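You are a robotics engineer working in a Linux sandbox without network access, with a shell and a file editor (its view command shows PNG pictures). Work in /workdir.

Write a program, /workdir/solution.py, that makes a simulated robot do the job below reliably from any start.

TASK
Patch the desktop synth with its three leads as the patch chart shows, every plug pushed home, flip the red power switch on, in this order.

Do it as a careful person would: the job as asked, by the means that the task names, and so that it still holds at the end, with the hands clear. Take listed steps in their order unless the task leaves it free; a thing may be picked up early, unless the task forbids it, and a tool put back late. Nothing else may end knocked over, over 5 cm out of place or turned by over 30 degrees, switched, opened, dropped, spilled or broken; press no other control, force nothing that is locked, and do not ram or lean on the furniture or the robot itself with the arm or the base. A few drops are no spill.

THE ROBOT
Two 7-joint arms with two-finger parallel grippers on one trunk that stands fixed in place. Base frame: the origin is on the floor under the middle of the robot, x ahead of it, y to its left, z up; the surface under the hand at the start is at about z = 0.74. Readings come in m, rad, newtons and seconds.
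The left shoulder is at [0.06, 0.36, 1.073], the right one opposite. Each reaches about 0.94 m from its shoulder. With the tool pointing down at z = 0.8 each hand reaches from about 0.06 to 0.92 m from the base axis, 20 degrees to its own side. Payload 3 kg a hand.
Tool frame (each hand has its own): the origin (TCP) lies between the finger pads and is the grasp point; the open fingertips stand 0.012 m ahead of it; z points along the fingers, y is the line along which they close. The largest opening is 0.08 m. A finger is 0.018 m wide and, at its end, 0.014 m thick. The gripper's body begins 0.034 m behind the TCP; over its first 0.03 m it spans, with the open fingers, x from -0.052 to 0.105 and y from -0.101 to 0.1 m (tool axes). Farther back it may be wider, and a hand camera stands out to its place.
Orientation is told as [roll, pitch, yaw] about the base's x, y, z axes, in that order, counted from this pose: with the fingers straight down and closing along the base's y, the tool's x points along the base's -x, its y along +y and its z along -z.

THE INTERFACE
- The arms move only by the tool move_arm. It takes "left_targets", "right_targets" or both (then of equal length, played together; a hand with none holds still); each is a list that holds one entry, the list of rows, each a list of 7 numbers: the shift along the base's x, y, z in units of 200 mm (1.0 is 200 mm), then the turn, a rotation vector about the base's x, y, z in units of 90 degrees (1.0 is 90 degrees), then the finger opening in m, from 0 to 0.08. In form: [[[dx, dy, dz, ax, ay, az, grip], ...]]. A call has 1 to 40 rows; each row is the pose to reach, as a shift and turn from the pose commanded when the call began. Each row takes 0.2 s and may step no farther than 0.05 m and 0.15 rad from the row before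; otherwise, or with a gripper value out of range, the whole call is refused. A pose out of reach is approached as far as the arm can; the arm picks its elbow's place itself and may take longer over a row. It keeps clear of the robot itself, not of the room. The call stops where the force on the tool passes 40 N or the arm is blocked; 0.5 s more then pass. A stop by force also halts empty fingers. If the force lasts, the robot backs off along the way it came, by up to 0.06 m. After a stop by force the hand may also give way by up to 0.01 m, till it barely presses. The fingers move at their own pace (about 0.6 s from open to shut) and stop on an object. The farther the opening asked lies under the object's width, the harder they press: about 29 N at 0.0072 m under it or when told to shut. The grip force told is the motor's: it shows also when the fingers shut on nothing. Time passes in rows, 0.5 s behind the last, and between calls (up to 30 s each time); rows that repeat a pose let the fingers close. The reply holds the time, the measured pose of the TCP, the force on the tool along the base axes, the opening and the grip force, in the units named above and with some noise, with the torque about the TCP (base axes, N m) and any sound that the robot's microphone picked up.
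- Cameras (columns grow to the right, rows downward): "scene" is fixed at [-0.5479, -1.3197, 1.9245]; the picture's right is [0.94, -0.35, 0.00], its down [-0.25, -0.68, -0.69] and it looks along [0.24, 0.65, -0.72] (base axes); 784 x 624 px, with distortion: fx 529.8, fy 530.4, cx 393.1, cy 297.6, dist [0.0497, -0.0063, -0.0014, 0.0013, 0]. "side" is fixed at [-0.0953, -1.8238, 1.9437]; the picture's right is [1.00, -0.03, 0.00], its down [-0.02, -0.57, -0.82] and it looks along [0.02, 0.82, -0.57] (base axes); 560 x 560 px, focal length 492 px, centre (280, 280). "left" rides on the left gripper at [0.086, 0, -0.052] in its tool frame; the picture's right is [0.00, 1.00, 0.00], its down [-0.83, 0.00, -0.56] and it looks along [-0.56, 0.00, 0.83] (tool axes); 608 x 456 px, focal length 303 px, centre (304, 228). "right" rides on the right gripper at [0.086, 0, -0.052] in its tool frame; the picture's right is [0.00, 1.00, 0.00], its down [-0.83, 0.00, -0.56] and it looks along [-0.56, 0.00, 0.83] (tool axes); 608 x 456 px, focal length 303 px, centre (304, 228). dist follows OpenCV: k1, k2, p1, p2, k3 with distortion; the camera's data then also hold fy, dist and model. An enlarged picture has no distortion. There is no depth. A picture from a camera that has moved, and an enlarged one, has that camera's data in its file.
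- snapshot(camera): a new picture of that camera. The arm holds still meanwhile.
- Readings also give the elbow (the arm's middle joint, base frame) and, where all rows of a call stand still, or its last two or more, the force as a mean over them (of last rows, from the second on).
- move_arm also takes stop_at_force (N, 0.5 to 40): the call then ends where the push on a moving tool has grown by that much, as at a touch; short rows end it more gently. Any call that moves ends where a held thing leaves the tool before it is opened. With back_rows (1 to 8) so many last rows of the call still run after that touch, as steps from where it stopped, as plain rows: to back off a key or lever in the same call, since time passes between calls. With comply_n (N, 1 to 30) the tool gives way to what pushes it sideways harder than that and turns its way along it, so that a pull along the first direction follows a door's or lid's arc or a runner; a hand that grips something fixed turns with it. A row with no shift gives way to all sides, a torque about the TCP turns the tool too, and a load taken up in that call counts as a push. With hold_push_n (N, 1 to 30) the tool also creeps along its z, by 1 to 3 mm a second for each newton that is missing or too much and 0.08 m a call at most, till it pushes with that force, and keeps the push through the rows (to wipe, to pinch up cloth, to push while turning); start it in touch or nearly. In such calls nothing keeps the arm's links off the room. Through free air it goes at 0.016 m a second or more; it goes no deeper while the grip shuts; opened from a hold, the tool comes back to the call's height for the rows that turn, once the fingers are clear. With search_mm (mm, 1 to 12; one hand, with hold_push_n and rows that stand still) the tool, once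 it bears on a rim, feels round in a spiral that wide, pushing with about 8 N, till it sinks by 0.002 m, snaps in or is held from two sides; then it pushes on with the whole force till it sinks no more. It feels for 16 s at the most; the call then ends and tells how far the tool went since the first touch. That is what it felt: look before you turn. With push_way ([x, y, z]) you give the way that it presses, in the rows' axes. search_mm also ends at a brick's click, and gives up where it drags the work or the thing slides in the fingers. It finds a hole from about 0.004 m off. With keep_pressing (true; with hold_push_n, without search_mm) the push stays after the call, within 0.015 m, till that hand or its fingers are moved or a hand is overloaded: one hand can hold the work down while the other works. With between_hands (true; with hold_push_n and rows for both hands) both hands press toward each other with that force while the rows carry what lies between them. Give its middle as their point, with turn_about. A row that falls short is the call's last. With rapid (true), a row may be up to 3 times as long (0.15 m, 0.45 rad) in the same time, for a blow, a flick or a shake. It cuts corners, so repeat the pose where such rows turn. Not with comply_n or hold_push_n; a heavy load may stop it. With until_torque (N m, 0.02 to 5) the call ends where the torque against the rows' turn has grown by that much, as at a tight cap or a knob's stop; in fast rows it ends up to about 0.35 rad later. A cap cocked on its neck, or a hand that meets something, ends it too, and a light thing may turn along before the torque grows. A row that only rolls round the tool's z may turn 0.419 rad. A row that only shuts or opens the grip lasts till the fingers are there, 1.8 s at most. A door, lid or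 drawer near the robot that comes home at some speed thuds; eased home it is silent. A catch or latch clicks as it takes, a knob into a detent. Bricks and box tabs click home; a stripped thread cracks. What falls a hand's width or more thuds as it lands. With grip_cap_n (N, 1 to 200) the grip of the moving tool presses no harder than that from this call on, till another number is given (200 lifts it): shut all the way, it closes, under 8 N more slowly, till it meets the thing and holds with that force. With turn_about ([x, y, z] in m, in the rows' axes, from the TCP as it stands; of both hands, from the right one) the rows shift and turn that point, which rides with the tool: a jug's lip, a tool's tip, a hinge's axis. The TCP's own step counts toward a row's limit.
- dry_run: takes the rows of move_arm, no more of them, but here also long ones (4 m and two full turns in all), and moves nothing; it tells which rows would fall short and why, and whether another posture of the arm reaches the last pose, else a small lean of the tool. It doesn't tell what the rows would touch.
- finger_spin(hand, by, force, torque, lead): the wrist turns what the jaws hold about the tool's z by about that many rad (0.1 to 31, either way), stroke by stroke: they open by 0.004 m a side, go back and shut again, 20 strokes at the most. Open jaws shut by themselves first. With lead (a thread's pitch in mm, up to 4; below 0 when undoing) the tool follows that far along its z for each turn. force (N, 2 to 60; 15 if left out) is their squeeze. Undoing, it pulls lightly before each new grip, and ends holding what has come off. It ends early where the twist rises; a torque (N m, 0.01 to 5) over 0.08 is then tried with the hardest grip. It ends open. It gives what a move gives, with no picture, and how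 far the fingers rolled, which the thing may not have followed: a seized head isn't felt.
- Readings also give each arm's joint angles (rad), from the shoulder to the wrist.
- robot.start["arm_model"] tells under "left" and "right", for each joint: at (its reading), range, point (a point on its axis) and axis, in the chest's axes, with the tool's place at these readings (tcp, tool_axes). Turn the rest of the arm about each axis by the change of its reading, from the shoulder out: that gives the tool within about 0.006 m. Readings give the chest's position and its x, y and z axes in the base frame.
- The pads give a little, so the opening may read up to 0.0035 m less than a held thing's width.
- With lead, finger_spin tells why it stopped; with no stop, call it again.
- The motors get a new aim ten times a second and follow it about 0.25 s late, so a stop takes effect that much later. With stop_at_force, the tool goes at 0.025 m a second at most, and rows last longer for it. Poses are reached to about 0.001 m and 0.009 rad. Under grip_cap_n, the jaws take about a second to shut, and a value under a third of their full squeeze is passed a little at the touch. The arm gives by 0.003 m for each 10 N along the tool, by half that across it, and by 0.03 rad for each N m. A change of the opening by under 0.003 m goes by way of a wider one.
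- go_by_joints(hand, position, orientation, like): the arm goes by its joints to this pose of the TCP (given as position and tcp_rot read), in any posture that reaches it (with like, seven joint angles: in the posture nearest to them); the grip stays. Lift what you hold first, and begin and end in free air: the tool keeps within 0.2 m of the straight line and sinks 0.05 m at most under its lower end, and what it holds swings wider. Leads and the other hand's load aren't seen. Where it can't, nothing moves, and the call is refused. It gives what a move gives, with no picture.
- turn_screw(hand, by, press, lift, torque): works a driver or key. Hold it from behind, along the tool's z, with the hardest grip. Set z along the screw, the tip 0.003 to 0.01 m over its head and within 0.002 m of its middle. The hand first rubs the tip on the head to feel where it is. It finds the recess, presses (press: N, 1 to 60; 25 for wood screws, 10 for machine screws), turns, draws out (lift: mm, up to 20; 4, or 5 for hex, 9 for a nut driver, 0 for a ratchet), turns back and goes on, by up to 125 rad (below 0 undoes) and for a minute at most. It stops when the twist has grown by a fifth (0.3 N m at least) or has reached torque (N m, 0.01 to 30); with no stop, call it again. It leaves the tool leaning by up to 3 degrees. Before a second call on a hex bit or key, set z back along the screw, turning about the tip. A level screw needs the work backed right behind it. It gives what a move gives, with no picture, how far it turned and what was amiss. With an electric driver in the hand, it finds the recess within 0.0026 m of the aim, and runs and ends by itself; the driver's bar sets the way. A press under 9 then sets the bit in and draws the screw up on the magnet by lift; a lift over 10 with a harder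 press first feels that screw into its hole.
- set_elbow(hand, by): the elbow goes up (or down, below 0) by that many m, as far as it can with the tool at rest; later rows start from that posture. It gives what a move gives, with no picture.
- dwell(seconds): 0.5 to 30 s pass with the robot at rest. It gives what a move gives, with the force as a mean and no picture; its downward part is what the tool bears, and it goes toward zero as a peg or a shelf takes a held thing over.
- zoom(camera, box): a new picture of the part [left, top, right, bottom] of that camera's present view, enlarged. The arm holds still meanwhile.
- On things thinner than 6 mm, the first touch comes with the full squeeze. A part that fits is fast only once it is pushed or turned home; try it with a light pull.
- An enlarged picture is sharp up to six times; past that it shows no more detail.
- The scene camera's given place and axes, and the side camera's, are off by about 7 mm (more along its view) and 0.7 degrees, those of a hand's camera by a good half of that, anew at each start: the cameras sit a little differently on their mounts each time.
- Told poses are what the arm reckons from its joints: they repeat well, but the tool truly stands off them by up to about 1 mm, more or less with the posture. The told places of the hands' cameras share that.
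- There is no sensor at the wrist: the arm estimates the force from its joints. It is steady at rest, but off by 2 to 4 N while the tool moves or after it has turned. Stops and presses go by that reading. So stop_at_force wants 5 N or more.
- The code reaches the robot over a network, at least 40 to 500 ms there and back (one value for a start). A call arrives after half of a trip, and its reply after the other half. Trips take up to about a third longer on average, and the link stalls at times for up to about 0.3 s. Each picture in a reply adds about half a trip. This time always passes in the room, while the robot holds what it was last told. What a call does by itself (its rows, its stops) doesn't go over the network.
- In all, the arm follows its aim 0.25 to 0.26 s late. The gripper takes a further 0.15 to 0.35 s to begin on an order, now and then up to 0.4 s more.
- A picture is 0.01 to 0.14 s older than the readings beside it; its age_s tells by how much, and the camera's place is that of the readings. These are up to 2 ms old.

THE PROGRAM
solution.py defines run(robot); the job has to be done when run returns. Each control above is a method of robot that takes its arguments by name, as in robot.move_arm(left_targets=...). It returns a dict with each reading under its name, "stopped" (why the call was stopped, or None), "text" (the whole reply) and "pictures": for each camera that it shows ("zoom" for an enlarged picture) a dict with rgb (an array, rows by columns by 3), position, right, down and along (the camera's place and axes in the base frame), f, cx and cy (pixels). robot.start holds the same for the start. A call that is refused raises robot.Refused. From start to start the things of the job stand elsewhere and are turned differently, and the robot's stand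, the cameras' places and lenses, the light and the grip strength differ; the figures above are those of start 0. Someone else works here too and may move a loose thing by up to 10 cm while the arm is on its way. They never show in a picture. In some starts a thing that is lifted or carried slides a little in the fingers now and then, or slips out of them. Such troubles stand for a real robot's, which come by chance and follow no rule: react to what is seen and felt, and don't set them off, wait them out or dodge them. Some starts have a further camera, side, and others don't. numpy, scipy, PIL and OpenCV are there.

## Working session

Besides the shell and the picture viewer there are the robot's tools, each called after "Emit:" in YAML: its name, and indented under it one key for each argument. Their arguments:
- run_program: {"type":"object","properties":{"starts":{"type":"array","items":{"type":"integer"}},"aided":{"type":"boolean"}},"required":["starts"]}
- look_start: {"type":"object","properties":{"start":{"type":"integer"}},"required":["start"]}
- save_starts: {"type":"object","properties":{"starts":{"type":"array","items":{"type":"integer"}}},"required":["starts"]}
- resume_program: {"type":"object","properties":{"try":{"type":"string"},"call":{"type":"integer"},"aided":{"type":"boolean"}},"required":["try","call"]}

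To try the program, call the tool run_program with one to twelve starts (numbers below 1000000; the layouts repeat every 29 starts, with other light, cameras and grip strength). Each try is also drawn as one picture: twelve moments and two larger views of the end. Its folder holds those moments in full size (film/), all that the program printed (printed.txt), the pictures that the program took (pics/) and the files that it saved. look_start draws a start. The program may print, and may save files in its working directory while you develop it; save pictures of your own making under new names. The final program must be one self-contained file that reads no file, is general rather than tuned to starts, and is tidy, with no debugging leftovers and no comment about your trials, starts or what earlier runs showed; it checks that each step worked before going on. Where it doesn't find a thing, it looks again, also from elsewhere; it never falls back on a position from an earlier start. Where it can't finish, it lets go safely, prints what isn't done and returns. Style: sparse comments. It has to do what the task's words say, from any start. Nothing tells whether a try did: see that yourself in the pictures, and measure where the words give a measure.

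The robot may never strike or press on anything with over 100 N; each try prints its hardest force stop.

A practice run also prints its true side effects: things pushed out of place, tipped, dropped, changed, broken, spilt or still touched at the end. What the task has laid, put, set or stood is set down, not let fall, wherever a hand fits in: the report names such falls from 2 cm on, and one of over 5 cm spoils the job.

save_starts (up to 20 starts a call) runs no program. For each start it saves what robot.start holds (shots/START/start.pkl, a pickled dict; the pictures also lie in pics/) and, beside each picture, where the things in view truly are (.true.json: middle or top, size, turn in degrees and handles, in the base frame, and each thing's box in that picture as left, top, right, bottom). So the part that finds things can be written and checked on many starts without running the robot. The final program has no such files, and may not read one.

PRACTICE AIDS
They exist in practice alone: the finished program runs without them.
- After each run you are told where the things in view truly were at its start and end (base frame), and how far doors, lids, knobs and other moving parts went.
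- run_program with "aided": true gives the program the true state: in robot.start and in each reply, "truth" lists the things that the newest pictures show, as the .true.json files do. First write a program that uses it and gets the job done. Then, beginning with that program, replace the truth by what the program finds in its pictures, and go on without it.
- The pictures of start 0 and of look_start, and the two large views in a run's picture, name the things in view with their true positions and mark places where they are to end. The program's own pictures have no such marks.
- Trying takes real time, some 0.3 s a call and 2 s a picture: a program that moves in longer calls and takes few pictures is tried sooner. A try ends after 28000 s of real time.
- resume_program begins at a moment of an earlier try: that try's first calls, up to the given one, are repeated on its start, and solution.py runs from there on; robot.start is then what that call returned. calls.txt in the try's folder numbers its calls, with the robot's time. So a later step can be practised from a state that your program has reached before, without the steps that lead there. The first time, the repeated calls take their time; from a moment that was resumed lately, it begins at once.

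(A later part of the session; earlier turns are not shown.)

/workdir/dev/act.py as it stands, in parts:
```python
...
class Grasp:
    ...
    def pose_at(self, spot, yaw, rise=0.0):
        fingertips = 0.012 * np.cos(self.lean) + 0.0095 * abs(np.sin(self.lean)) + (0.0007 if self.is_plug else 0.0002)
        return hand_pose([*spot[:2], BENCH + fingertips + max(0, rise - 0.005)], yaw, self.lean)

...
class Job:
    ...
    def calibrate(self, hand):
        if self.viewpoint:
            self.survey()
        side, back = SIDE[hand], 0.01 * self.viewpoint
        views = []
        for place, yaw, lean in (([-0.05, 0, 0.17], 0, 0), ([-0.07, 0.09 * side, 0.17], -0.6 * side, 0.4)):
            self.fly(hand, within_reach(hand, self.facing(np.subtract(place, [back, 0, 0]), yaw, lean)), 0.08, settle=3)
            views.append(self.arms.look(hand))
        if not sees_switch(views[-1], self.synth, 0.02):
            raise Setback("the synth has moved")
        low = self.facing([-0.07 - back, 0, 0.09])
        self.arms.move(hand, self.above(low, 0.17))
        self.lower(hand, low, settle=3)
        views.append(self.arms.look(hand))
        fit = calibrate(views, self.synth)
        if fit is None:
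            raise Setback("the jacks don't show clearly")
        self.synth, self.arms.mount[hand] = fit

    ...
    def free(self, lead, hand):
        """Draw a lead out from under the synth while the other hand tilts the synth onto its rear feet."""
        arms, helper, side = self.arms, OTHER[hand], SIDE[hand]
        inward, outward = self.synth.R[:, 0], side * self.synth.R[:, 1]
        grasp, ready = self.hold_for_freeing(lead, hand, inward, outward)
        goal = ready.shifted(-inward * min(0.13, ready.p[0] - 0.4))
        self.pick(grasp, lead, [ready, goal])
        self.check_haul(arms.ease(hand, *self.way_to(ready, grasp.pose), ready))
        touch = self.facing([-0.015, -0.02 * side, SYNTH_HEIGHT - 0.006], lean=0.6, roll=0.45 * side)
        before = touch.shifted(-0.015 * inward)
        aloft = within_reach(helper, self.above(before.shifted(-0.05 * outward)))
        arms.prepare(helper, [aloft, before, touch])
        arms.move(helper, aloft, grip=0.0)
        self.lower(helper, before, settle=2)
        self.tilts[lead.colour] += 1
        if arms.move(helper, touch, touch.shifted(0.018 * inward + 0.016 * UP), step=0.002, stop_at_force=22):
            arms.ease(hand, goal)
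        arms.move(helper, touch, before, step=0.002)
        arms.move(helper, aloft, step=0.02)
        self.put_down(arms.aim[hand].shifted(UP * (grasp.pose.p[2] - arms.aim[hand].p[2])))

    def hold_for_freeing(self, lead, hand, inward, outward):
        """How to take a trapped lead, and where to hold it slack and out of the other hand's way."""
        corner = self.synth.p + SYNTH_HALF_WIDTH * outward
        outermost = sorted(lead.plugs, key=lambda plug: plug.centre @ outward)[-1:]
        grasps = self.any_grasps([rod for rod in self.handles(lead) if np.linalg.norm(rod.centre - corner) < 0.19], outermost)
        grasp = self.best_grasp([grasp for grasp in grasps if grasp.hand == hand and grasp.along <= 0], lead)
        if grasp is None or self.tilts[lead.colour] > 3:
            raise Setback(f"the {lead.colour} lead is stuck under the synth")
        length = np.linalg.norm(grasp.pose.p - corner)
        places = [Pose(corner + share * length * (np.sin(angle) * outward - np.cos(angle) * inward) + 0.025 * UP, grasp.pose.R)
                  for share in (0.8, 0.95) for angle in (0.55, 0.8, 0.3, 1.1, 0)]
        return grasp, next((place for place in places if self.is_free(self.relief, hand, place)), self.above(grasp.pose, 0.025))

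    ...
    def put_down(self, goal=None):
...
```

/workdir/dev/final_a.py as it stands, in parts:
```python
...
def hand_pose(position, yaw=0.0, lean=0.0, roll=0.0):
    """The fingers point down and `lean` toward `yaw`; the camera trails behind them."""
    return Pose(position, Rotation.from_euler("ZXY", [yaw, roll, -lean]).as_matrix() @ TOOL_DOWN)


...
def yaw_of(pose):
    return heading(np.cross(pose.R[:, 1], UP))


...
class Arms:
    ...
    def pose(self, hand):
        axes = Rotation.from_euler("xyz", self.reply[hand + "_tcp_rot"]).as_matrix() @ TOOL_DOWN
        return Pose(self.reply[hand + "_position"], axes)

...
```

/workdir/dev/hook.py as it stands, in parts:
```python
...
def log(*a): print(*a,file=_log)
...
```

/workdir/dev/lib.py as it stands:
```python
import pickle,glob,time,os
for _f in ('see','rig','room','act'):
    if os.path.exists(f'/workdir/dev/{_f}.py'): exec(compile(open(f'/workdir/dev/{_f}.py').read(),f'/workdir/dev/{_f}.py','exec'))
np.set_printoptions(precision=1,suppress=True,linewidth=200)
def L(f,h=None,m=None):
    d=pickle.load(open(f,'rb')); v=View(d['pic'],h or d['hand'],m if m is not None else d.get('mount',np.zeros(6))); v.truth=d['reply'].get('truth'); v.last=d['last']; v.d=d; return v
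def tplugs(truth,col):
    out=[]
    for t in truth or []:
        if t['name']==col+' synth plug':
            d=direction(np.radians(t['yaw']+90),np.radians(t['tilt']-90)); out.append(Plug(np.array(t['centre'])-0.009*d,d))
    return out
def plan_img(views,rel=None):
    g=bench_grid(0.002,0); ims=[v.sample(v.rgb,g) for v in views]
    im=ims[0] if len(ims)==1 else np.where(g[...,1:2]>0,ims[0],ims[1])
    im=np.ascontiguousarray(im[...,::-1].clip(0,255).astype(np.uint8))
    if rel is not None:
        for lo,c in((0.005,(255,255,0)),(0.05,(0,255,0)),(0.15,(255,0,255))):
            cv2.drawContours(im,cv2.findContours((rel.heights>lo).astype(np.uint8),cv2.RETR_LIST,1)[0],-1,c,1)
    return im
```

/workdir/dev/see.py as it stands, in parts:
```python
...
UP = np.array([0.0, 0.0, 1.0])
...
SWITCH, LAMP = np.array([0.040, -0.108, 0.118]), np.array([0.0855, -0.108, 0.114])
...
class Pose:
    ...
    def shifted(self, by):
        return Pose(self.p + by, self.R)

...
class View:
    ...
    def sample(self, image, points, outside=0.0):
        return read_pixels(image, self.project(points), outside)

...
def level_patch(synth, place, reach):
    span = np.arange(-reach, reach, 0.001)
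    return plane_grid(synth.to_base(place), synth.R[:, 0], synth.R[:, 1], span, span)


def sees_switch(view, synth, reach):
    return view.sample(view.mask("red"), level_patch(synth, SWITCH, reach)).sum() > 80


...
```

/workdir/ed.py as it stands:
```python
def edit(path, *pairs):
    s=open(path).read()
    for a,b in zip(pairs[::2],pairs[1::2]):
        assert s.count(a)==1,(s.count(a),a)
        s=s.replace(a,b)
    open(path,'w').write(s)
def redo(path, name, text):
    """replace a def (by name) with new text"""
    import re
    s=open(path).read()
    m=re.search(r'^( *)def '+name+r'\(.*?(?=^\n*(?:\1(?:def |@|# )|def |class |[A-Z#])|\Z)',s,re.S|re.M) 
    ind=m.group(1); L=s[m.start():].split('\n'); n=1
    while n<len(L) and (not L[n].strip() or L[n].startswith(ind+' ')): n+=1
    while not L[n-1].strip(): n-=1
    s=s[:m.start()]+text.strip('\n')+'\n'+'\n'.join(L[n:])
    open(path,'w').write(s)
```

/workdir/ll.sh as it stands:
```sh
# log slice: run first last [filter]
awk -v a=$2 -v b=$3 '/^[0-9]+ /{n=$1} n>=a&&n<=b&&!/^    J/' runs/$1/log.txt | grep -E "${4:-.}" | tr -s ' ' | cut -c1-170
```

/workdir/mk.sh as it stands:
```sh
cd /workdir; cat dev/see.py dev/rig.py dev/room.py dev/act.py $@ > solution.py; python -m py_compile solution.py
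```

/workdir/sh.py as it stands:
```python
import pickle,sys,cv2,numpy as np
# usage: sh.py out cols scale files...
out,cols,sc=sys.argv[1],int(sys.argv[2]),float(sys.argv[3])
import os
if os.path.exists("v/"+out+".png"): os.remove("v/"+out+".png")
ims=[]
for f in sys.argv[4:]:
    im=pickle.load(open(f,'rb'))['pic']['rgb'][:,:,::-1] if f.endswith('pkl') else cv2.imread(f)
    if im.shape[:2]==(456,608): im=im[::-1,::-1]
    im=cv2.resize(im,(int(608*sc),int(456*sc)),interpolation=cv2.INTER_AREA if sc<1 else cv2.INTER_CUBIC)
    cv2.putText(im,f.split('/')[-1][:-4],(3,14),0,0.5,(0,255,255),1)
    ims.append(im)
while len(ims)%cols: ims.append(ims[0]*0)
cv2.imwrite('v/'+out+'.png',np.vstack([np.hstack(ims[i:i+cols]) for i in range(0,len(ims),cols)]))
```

```bash
cd /workdir && sh ll.sh 034_start523 290 359 'switch_on|check_lamp' | grep -v clear_hands | cut -c1-130 | sed -n '3,22p;52,70p'; sh ll.sh 034_start571 1 24 'calibrate' | grep -v ' r \[ 4[12]' | cut -c1-110;  sh ll.sh 034_start531 24 44 'free|best|insp' | cut -c1-130
```

```text
294 t641 fly<switch_on l [ 419.8 550.3 1099.4] [ 0.1 0. -0.2] F [-0.6, 0.4, 0.2] w79.6
294 t641 fly<switch_on r [ 796.2 -146.2 957.2] [ 0.1 -22.6 1. ] F [-0.7, -1.7, 0.3] w80.0
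295 zoom right check_lamp<switch_on
296 t643 switch_on r [ 796.2 -146.2 957.3] [ 0.1 -22.6 1. ] F [-0.9, -1.4, 1.1] w0.0
297 t646 switch_on r [ 795.6 -146.6 898.3] [ 0. -23.1 1. ] F [0.8, -0.3, -1.2] w0.0
298 t650 switch_on r [ 795.5 -146.3 877.4] [ 0. -23.1 1. ] F [0.0, 0.2, -0.5] w0.0
299 t651 switch_on r [ 795.3 -146. 875.9] [ 0. -23.1 1. ] F [0.7, -0.7, 0.7] w0.0
300 t652 switch_on r [ 795.8 -146. 875.5] [ 0.1 -23.2 1. ] F [0.8, 0.2, 1.9] w0.0
301 t652 switch_on r [ 795.8 -146.3 872.5] [ 0. -23.1 1. ] F [0.8, -0.3, 2.2] w0.0
# 301 switch_on !! ['heard: click']
302 t654 switch_on r [ 795.3 -146.7 907.9] [ 0.1 -23.1 1. ] F [0.5, 0.3, -0.3] w0.0
303 t656 switch_on r [ 795.1 -146.3 957.7] [ 0. -22.9 0.8] F [-0.1, 0.6, 0.1] w79.6
304 zoom right check_lamp<switch_on
# 304 SETBACK the lamp stays dark switch_on
306 snapshot left survey<switch_on
307 snapshot right survey<switch_on
308 t663 fly<switch_on l [ 419.8 550.5 1100.2] [-0.1 -0.1 -0.4] F [0.7, 1.5, 0.2] w79.6
308 t663 fly<switch_on r [ 797.7 -146.3 958.2] [ 0. -22.7 1.3] F [-0.5, 1.0, 0.2] w79.6
309 zoom right check_lamp<switch_on
310 t665 switch_on r [ 797.6 -146.3 958.3] [ 0. -22.7 1.3] F [0.7, 0.4, -0.2] w0.0
339 t706 switch_on r [ 798.9 -147.3 957.5] [ -0.1 -23.3 1.3] F [-0.7, 0.2, -0.2] w79.6
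340 zoom right check_lamp<switch_on
# 340 SETBACK the lamp stays dark switch_on
342 snapshot left survey<switch_on
343 snapshot right survey<switch_on
344 t713 fly<switch_on l [ 420.5 549.5 1100.3] [ 0.4 0. -0.3] F [0.4, 0.8, 1.8] w79.6
344 t713 fly<switch_on r [ 795.3 -146.8 957.8] [ 0.1 -22.9 0.8] F [-1.2, -0.2, 1.0] w79.6
345 zoom right check_lamp<switch_on
346 t715 switch_on r [ 795.3 -146.9 958. ] [ 0.1 -22.9 0.8] F [-0.8, 0.7, 0.4] w0.0
347 t719 switch_on r [ 795.6 -147. 898.6] [ 0.1 -22.9 0.8] F [0.5, -0.2, 0.3] w0.0
348 t722 switch_on r [ 795.7 -146.7 876.5] [ 0.1 -22.9 0.8] F [-0.9, -0.6, -0.3] w0.0
349 t723 switch_on r [ 796. -146.7 875.4] [ 0.1 -22.9 0.8] F [1.1, 0.8, 0.7] w0.0
350 t724 switch_on r [ 795.8 -146.6 873.7] [ 0.1 -22.9 0.8] F [-0.7, 0.0, -1.6] w0.0
351 t725 switch_on r [ 795.9 -146.6 872.5] [ 0.1 -22.9 0.8] F [0.5, 0.0, 1.2] w0.0
352 t726 switch_on r [ 795.9 -146.6 872.5] [ 0.1 -23. 0.8] F [-0.6, -0.7, 3.5] w0.0
353 t727 switch_on r [ 796. -146.6 872.5] [ 0.2 -23. 0.8] F [-2.5, -0.7, 6.7] w0.0
354 t727 switch_on r [ 796. -146.5 872.5] [ 0.2 -23.1 0.8] F [-2.0, -1.1, 7.6] w0.0
355 t728 switch_on r [ 796.1 -146.5 872.5] [ 0.2 -23.1 0.8] F [-3.3, -1.4, 9.4] w0.0
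356 t730 switch_on r [ 795.7 -146.1 907.4] [ 0.1 -22.9 0.8] F [0.8, 0.4, 0.7] w0.0
6 t8 fly<calibrate l [641.1 -74.5 920.7] [ 0.2 0. -2.9] F [-0.5, 0.0, 0.4] w79.9
7 snapshot left calibrate
8 t11 fly<calibrate l [625.9 16.1 921.8] [ -0.3 -22.9 -36.9] F [-1.4, -0.7, 0.4] w79.9
9 snapshot left calibrate
# 9 SETBACK the synth has moved calibrate
12 snapshot left survey<calibrate
13 snapshot right survey<calibrate
14 t20 fly<calibrate l [630.7 -74.1 922.4] [-0.1 0.3 -2.4] F [-0.7, -0.7, 0.3] w79.9
15 snapshot left calibrate
16 t22 fly<calibrate l [616.1 15.8 922.8] [ 0.2 -23. -37.4] F [-0.5, -0.8, 0.2] w79.9
17 snapshot left calibrate
# 17 SETBACK the synth has moved calibrate
20 snapshot left survey<calibrate
21 snapshot right survey<calibrate
22 t31 fly<calibrate l [623.1 -71.8 917.5] [ 0.2 0.3 -2.6] F [-0.3, -0.6, 1.2] w79.9
23 snapshot left calibrate
24 zoom right inspect<patch
# 24 t44 inspect green -> green ['P[-96, -80, 6]126/0', 'P[-62, -55, 6]127/0'] cable19
# 24 t44 best_grasp -> G(right P[-96, -80, 6]126/0 skew180 lean30 op28 c0.9)
31 t70 pick<free r [595.8 -81. 755.5] [ -0.2 -30.2 -62.4] F [0.4, -0.7, -0.3] w13.1
32 t71 pick<free r [595.9 -81.1 755.5] [ -0.2 -30.2 -62.4] F [0.3, -0.5, -0.2] w12.8
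33 t74 free<patch r [597.6 -84.2 794.4] [ -0.2 -30.2 -62.4] F [0.9, 0.3, -0.1] w12.8
34 t75 free<patch r [586.9 -82.1 795.1] [ -0.2 -30.2 -62.4] F [0.3, -1.0, 0.3] w12.8
35 t80 free<patch r [ 571.7 -174.9 794.9] [ -0.2 -30.2 -62.4] F [-0.3, 0.3, -2.0] w12.8
36 t82 free<patch r [ 571.9 -174.7 764.7] [ -0.2 -30.2 -62.4] F [-0.5, -0.7, 0.6] w12.8
39 t90 free<patch l [680.5 63.6 959.8] [-30.1 -30.4 7.1] F [-1.0, 0.3, -0.9] w0.0
40 t97 free<patch l [673.1 17.6 853.2] [-30.2 -30.4 7.1] F [1.7, 2.9, -0.3] w0.0
# 40 free<patch !! ['stopped in row 25 (left hand): the arm was blocked (arm near the other arm); the commanded pose is now the me
# 40 SETBACK the hand met something free<patch
```

```bash
cd /workdir && R=runs/034_start523; Q=runs/034_start571; python sh.py a 3 0.7 $R/p295.pkl $R/p304.pkl $R/p358.pkl $Q/p009.pkl $Q/p017.pkl $Q/p025.pkl; sed -n 1,19p dev/see.py; sed -n 95,262p dev/see.py
```

```text
"""Patch the desktop synth as its chart shows, then switch it on."""
import copy
import itertools

import cv2
import numpy as np
from scipy.optimize import least_squares
from scipy.spatial.transform import Rotation

UP = np.array([0.0, 0.0, 1.0])
HEADINGS = Rotation.from_rotvec(np.radians(np.arange(0, 180, 6))[:, None] * UP).as_matrix()
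BENCH = 0.74
BENCH_CORNER = np.array([0.2, -0.7, BENCH])
SIDE = {"left": 1, "right": -1}
COLOURS = ("yellow", "green", "purple")

# Synth frame: origin on the bench under the middle of the jack panel, x into the panel, y left.
INPUTS = {"OSC PITCH": 0.125, "LFO RATE": 0.065, "AMP IN": 0.005, "FILTER IN": -0.058, "FILTER CUTOFF": -0.093}
OUTPUTS = {"OSC OUT": 0.095, "LFO OUT": 0.035, "AMP OUT": -0.025, "FILTER OUT": -0.124}
class View:
    """A hand camera's picture; `mount` is the shift and turn by which the camera sits off its told place."""

    def __init__(self, picture, hand, mount):
        self.rgb = np.asarray(picture["rgb"], np.float32)
        self.hand = hand
        self.f = picture["f"]
        self.centre = np.array([picture["cx"], picture["cy"]]) - 0.5
        u, _, v = np.linalg.svd(np.column_stack([picture[k] for k in ("right", "down", "along")]))
        self.told = Pose(picture["position"], u @ v)
        self.remount(mount)
        self.masks = {}

    def remount(self, mount):
        self.pose = self.told.nudged(mount)

    def project(self, points):
        local = self.pose.to_local(points)
        return self.centre + self.f * local[..., :2] / np.maximum(local[..., 2:], 1e-4)

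    def on_level(self, pixels, z):
        flat = (np.asarray(pixels, float) - self.centre) / self.f
        rays = np.concatenate([flat, np.ones_like(flat[..., :1])], -1) @ self.pose.R.T
        return self.pose.p + rays * (z - self.pose.p[2]) / np.minimum(rays[..., 2:], -1e-4)

    def sight(self, point):
        """The way from a point toward the camera, for each unit of height."""
        return (self.pose.p - point) / (self.pose.p - point)[2]

    def sample(self, image, points, outside=0.0):
        return read_pixels(image, self.project(points), outside)

    def mask(self, kind):
        """How well each pixel matches a colour, from 0 to 1; "grey" is the log brightness."""
        if kind not in self.masks:
            rgb = cv2.GaussianBlur(self.rgb, (0, 0), 0.6)
            r, g, b = cv2.split(rgb)
            if kind == "grey":
                self.masks[kind] = np.log(rgb.mean(2) + 8)
            else:
                excess, low, high = {
                    "yellow": (np.minimum(r, 1.3 * g) - 1.9 * b - np.maximum(g - r, 0), 0.2, 0.6),
                    "green": (g - np.maximum(r, b), 0.05, 0.3),
                    "purple": (np.minimum(b, 1.25 * r) - g, 0.12, 0.36),
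                    "red": (r - 1.6 * np.maximum(g, b) - np.abs(g - b), 0.0, 0.25),
                }[kind]
                self.masks[kind] = np.clip((excess / (rgb.max(2) + 10) - low) / (high - low), 0, 1)
        return self.masks[kind]


def read_pixels(image, pixels, outside=0.0):
    flat = np.clip(pixels, -1e4, 1e4).astype(np.float32).reshape(-1, 2)
    padded = np.resize(flat, (-(-len(flat) // 256), 256, 2))
    values = cv2.remap(image, padded, None, cv2.INTER_LINEAR, borderValue=(outside,) * 3)
    return values.reshape(-1, *image.shape[2:])[:len(flat)].reshape(*pixels.shape[:-1], *image.shape[2:])


def find_synth(views):
    """Rough pose of the synth, from a red switch on a dark top of the right size."""
    xs, ys = np.linspace(0.008, 0.112, 8), np.linspace(-0.13, 0.13, 16)
    top = np.array([[x, y, SYNTH_HEIGHT] for x in xs for y in ys])
    beyond = np.array([[x, y, z] for y in ys for x, z in ((0, 0.095), (0, 0.085), (0.132, SYNTH_HEIGHT))])
    best, best_score = None, 1.35
    for view in views:
        grey = view.mask("grey")
        dark = np.clip((np.percentile(grey, 60) - 0.45 - grey) / 0.3, 0, 1).astype(np.float32)
        count, _, stats, centres = cv2.connectedComponentsWithStats((view.mask("red") > 0.5).astype(np.uint8))
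        for i in range(1, count):
            spot = view.on_level(centres[i], BENCH + SWITCH[2])
            area = stats[i, cv2.CC_STAT_AREA] * (view.pose.to_local(spot)[2] / view.f) ** 2
            if not 1.5e-4 < area < 14e-4:
                continue
            for yaw in np.radians(np.arange(-70, 71)):
                axes = turn(UP * yaw)
                pose = Pose(spot - axes @ SWITCH, axes)
                score = (view.sample(dark, pose.to_base(top), 0.5).mean()
                         + 1 - view.sample(dark, pose.to_base(beyond), 0.5).mean())
                if score > best_score:
                    best, best_score = pose, score
    return best


def guess_synth(views):
    """The rough pose, then others turned about the switch, as shadows can falsify its heading."""
    rough = find_synth(views)
    for angle in np.radians([0, 4, -4, 8, -8, 12, -12, 16, -16] if rough else []):
        axes = turn(UP * angle) @ rough.R
        yield Pose(rough.to_base(SWITCH) - axes @ SWITCH, axes)


def level_patch(synth, place, reach):
    span = np.arange(-reach, reach, 0.001)
    return plane_grid(synth.to_base(place), synth.R[:, 0], synth.R[:, 1], span, span)


def sees_switch(view, synth, reach):
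    return view.sample(view.mask("red"), level_patch(synth, SWITCH, reach)).sum() > 80


def lamp_is_lit(view, synth):
    red, green, _ = view.sample(view.rgb, level_patch(synth, LAMP, 0.009)).T
    return np.sum((green > 2 * np.median(green) + 60) & (green > red)) > 12


def find_jacks(view, synth, reach, taken=()):
    """Pixels of the empty jacks that show clearly within `reach` of where they are expected."""
    step = 0.0005
    found = {}
    for name, place in JACKS.items():
        if name in taken:
            continue
        radius, half = (0.004, 16) if name in INPUTS else (0.0105, 27)
        span = np.arange(-half, half + 1) * step
        distance = np.hypot(*np.meshgrid(span, span))
        template = np.clip((distance - radius) / (2 * step) + 0.5, 0, 1)
        weight = np.abs(distance - radius) < 0.003
        size = half + int(reach / step)
        span = np.arange(-size, size + 1) * step
        centre, across = synth.to_base(place), -synth.R[:, 1]
        panel = view.sample(view.mask("grey"), plane_grid(centre, across, -UP, span, span))
        match = cv2.matchTemplate(panel, template.astype(np.float32), cv2.TM_CCOEFF_NORMED, mask=weight.astype(np.uint8))
        match = np.where(np.abs(match) <= 1, match, 0)
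        row, column = np.unravel_index(match.argmax(), match.shape)
        if match.max() < 0.85 or min(row, column) == 0 or max(row, column) == len(match) - 1:
            continue
        offsets = []
        for index, (a, b, c) in ((column, match[row, column - 1:column + 2]), (row, match[row - 1:row + 2, column])):
            offsets.append((index + (a - c) / (2 * min(a - 2 * b + c, -1e-6)) - (len(match) - 1) / 2) * step)
        found[name] = view.project(centre + offsets[0] * across - offsets[1] * UP)
    return found


def jack_errors(view, jacks, synth):
    return view.project(synth.to_base([JACKS[name] for name in jacks])) - list(jacks.values())


def upright(synth, z):
    return Pose([*synth.p[:2], z], turn(UP * heading(synth.R[:, 0])))


def track_synth(view, synth, reach, taken=(), height_doubt=0.001):
    """The synth's pose refined by the jacks in one view, and how many jacks agree with it."""
    jacks = find_jacks(view, synth, reach, taken)
    start = upright(synth, BENCH)
    spread = np.array([reach / 2, reach / 2, height_doubt, 0.004, 0.004, 2 * reach])
    while len(jacks) >= 2:
        def misfit(change):
            return np.r_[jack_errors(view, jacks, start.nudged(change * spread)).ravel() / 0.3, change]

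        fitted = start.nudged(least_squares(misfit, np.zeros(6), loss="soft_l1", f_scale=2).x * spread)
        errors = np.linalg.norm(jack_errors(view, jacks, fitted), axis=1)
        if errors.max() < 0.6 + 100 * reach:
            return fitted, len(jacks)
        del jacks[list(jacks)[errors.argmax()]]
    return synth, 0


def confirm_guess(views, guesses, taken):
    """The synth's pose from the first guess that enough jacks agree with, or None."""
    fits = [(None, 0)]
    for guess in guesses:
        fits += [track_synth(view, guess, 0.015, taken) for view in views]
        if max(count for _, count in fits) > 2:
            break
    return max(fits, key=lambda fit: fit[1])[0]


def calibrate(views, synth):Traceback (most recent call last):
  File "/workdir/sh.py", line 8, in <module>
    im=pickle.load(open(f,'rb'))['pic']['rgb'][:,:,::-1] if f.endswith('pkl') else cv2.imread(f)
                   ~~~~^^^^^^^^
FileNotFoundError: [Errno 2] No such file or directory: 'runs/034_start571/p025.pkl'
```

View /workdir/v/a.png

```text
The path /workdir/v/a.png does not exist. Please provide a valid path.
```

```bash
cd /workdir && R=runs/034_start523; Q=runs/034_start571; python sh.py a 3 0.7 $R/p295.pkl $R/p304.pkl $R/p358.pkl $Q/p009.pkl $Q/p017.pkl $(ls $Q/p02[4-9].pkl | head -1)
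```

```text
(no output)
```

View /workdir/v/a.png

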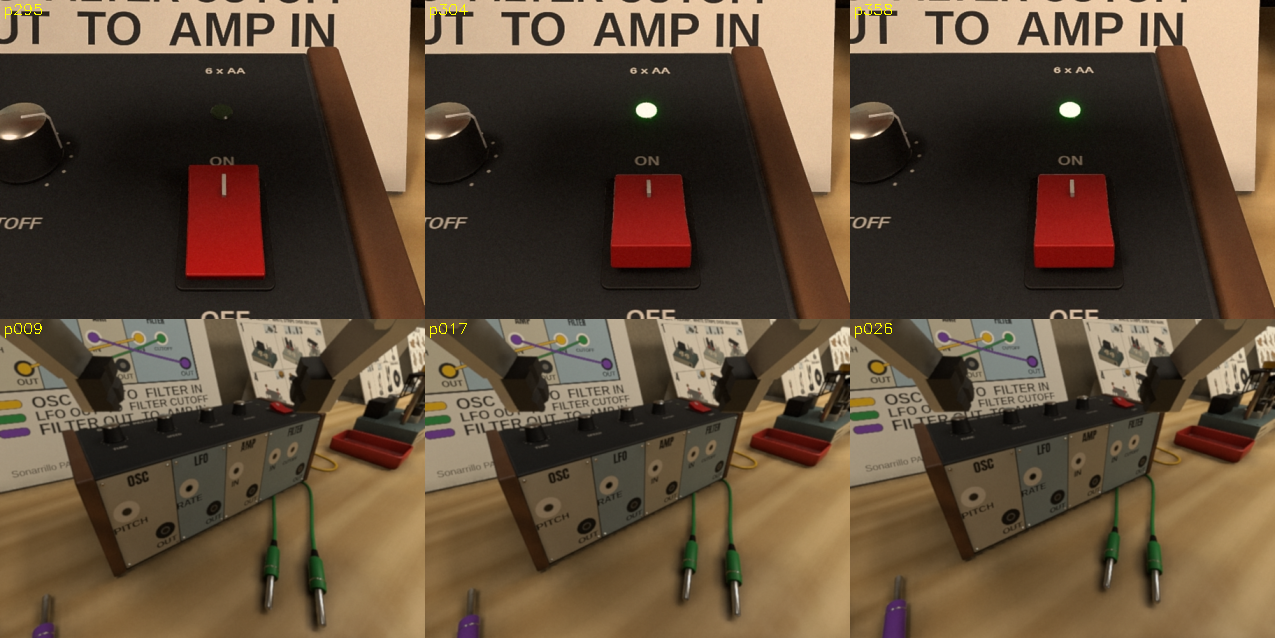

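```bash
cd /workdir && cat > dev/j8.py <<'E'
exec(open('dev/lib.py').read())
import re
rows=[]
for f in sorted(glob.glob('runs/0[123]*/log.txt')):
    run=f.split('/')[1]; on=False
    for l in open(f):
        if 'switch_on' in l and 'click' in l: on=True
        m=re.match(r'(\d+) zoom \w+ check_lamp',l)
        if m:
            v=L(f'runs/{run}/p{int(m[1]):03d}.pkl'); S=Pose(*v.d['synth'])
            red,green,_=v.sample(v.rgb, level_patch(S, LAMP, 0.009)).T
            b=(green > 2*np.median(green)+60)
            rows.append((on,(b&(green>red)).sum(),b.sum(),cv2.erode(b.astype(np.uint8),np.ones((3,3),np.uint8)).sum(),np.median(green),green.max()))
rows=np.array(rows,float)
for on in (0,1):
    r=rows[rows[:,0]==on]; print(on,len(r)); print(np.percentile(r,[0,2,10,50,90,98,100],axis=0))
E
python dev/j8.py
```

```text
0 80
[[  0.    0.    0.    0.   15.   35.1]
 [  0.    0.    0.    0.   16.3  40.4]
 [  0.    0.    0.    0.   19.   48.3]
 [  0.    0.    0.    0.   24.   85. ]
 [  0.    0.    1.    0.   31.  135.8]
 [  0.    1.    1.    0.   35.4 149.3]
 [  0.    1.    1.    0.   37.1 159.3]]
1 86
[[  1.    7.   36.   14.   18.1 207.5]
 [  1.    8.7  38.   14.   20.9 220.5]
 [  1.   24.   38.   15.   23.  235.8]
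 [  1.   41.   41.   16.   29.1 255. ]
 [  1.   43.   43.   18.   35.9 255. ]
 [  1.   44.   44.   19.   40.2 255. ]
 [  1.   45.   45.   19.   43.  255. ]]
```

```bash
cd /workdir && python - <<'E'
from ed import *
redo('dev/see.py','lamp_is_lit','''
def lamp_is_lit(view, synth):
    green = view.sample(view.rgb, level_patch(synth, LAMP, 0.009))[..., 1]
    bright = (green > 2 * np.median(green) + 60).astype(np.uint8)
    return cv2.erode(bright, np.ones((3, 3), np.uint8)).sum() > 5
''')
edit('dev/act.py','''        if not sees_switch(views[-1], self.synth, 0.02):
''','''        if not any(sees_switch(views[-1], self.synth.shifted(rise * UP), 0.02) for rise in (0, 0.007, -0.007)):
''',
'''        places = [Pose(corner + share * length * (np.sin(angle) * outward - np.cos(angle) * inward) + 0.025 * UP, grasp.pose.R)
                  for share in (0.8, 0.95) for angle in (0.55, 0.8, 0.3, 1.1, 0)]
''','''        places = [hand_pose(corner + share * length * (np.sin(angle) * outward - np.cos(angle) * inward) + 0.025 * UP,
                            yaw_of(grasp.pose), 0.1) for share in (0.8, 0.95) for angle in (0.55, 0.8, 0.3, 1.1, 0)]
''',
'''        self.put_down(arms.aim[hand].shifted(UP * (grasp.pose.p[2] - arms.aim[hand].p[2])))
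''','''        self.put_down(grasp.pose_at(arms.aim[hand].p, yaw_of(grasp.pose)))
''')
E
sh mk.sh dev/hook.py
```

```text
(no output)
```

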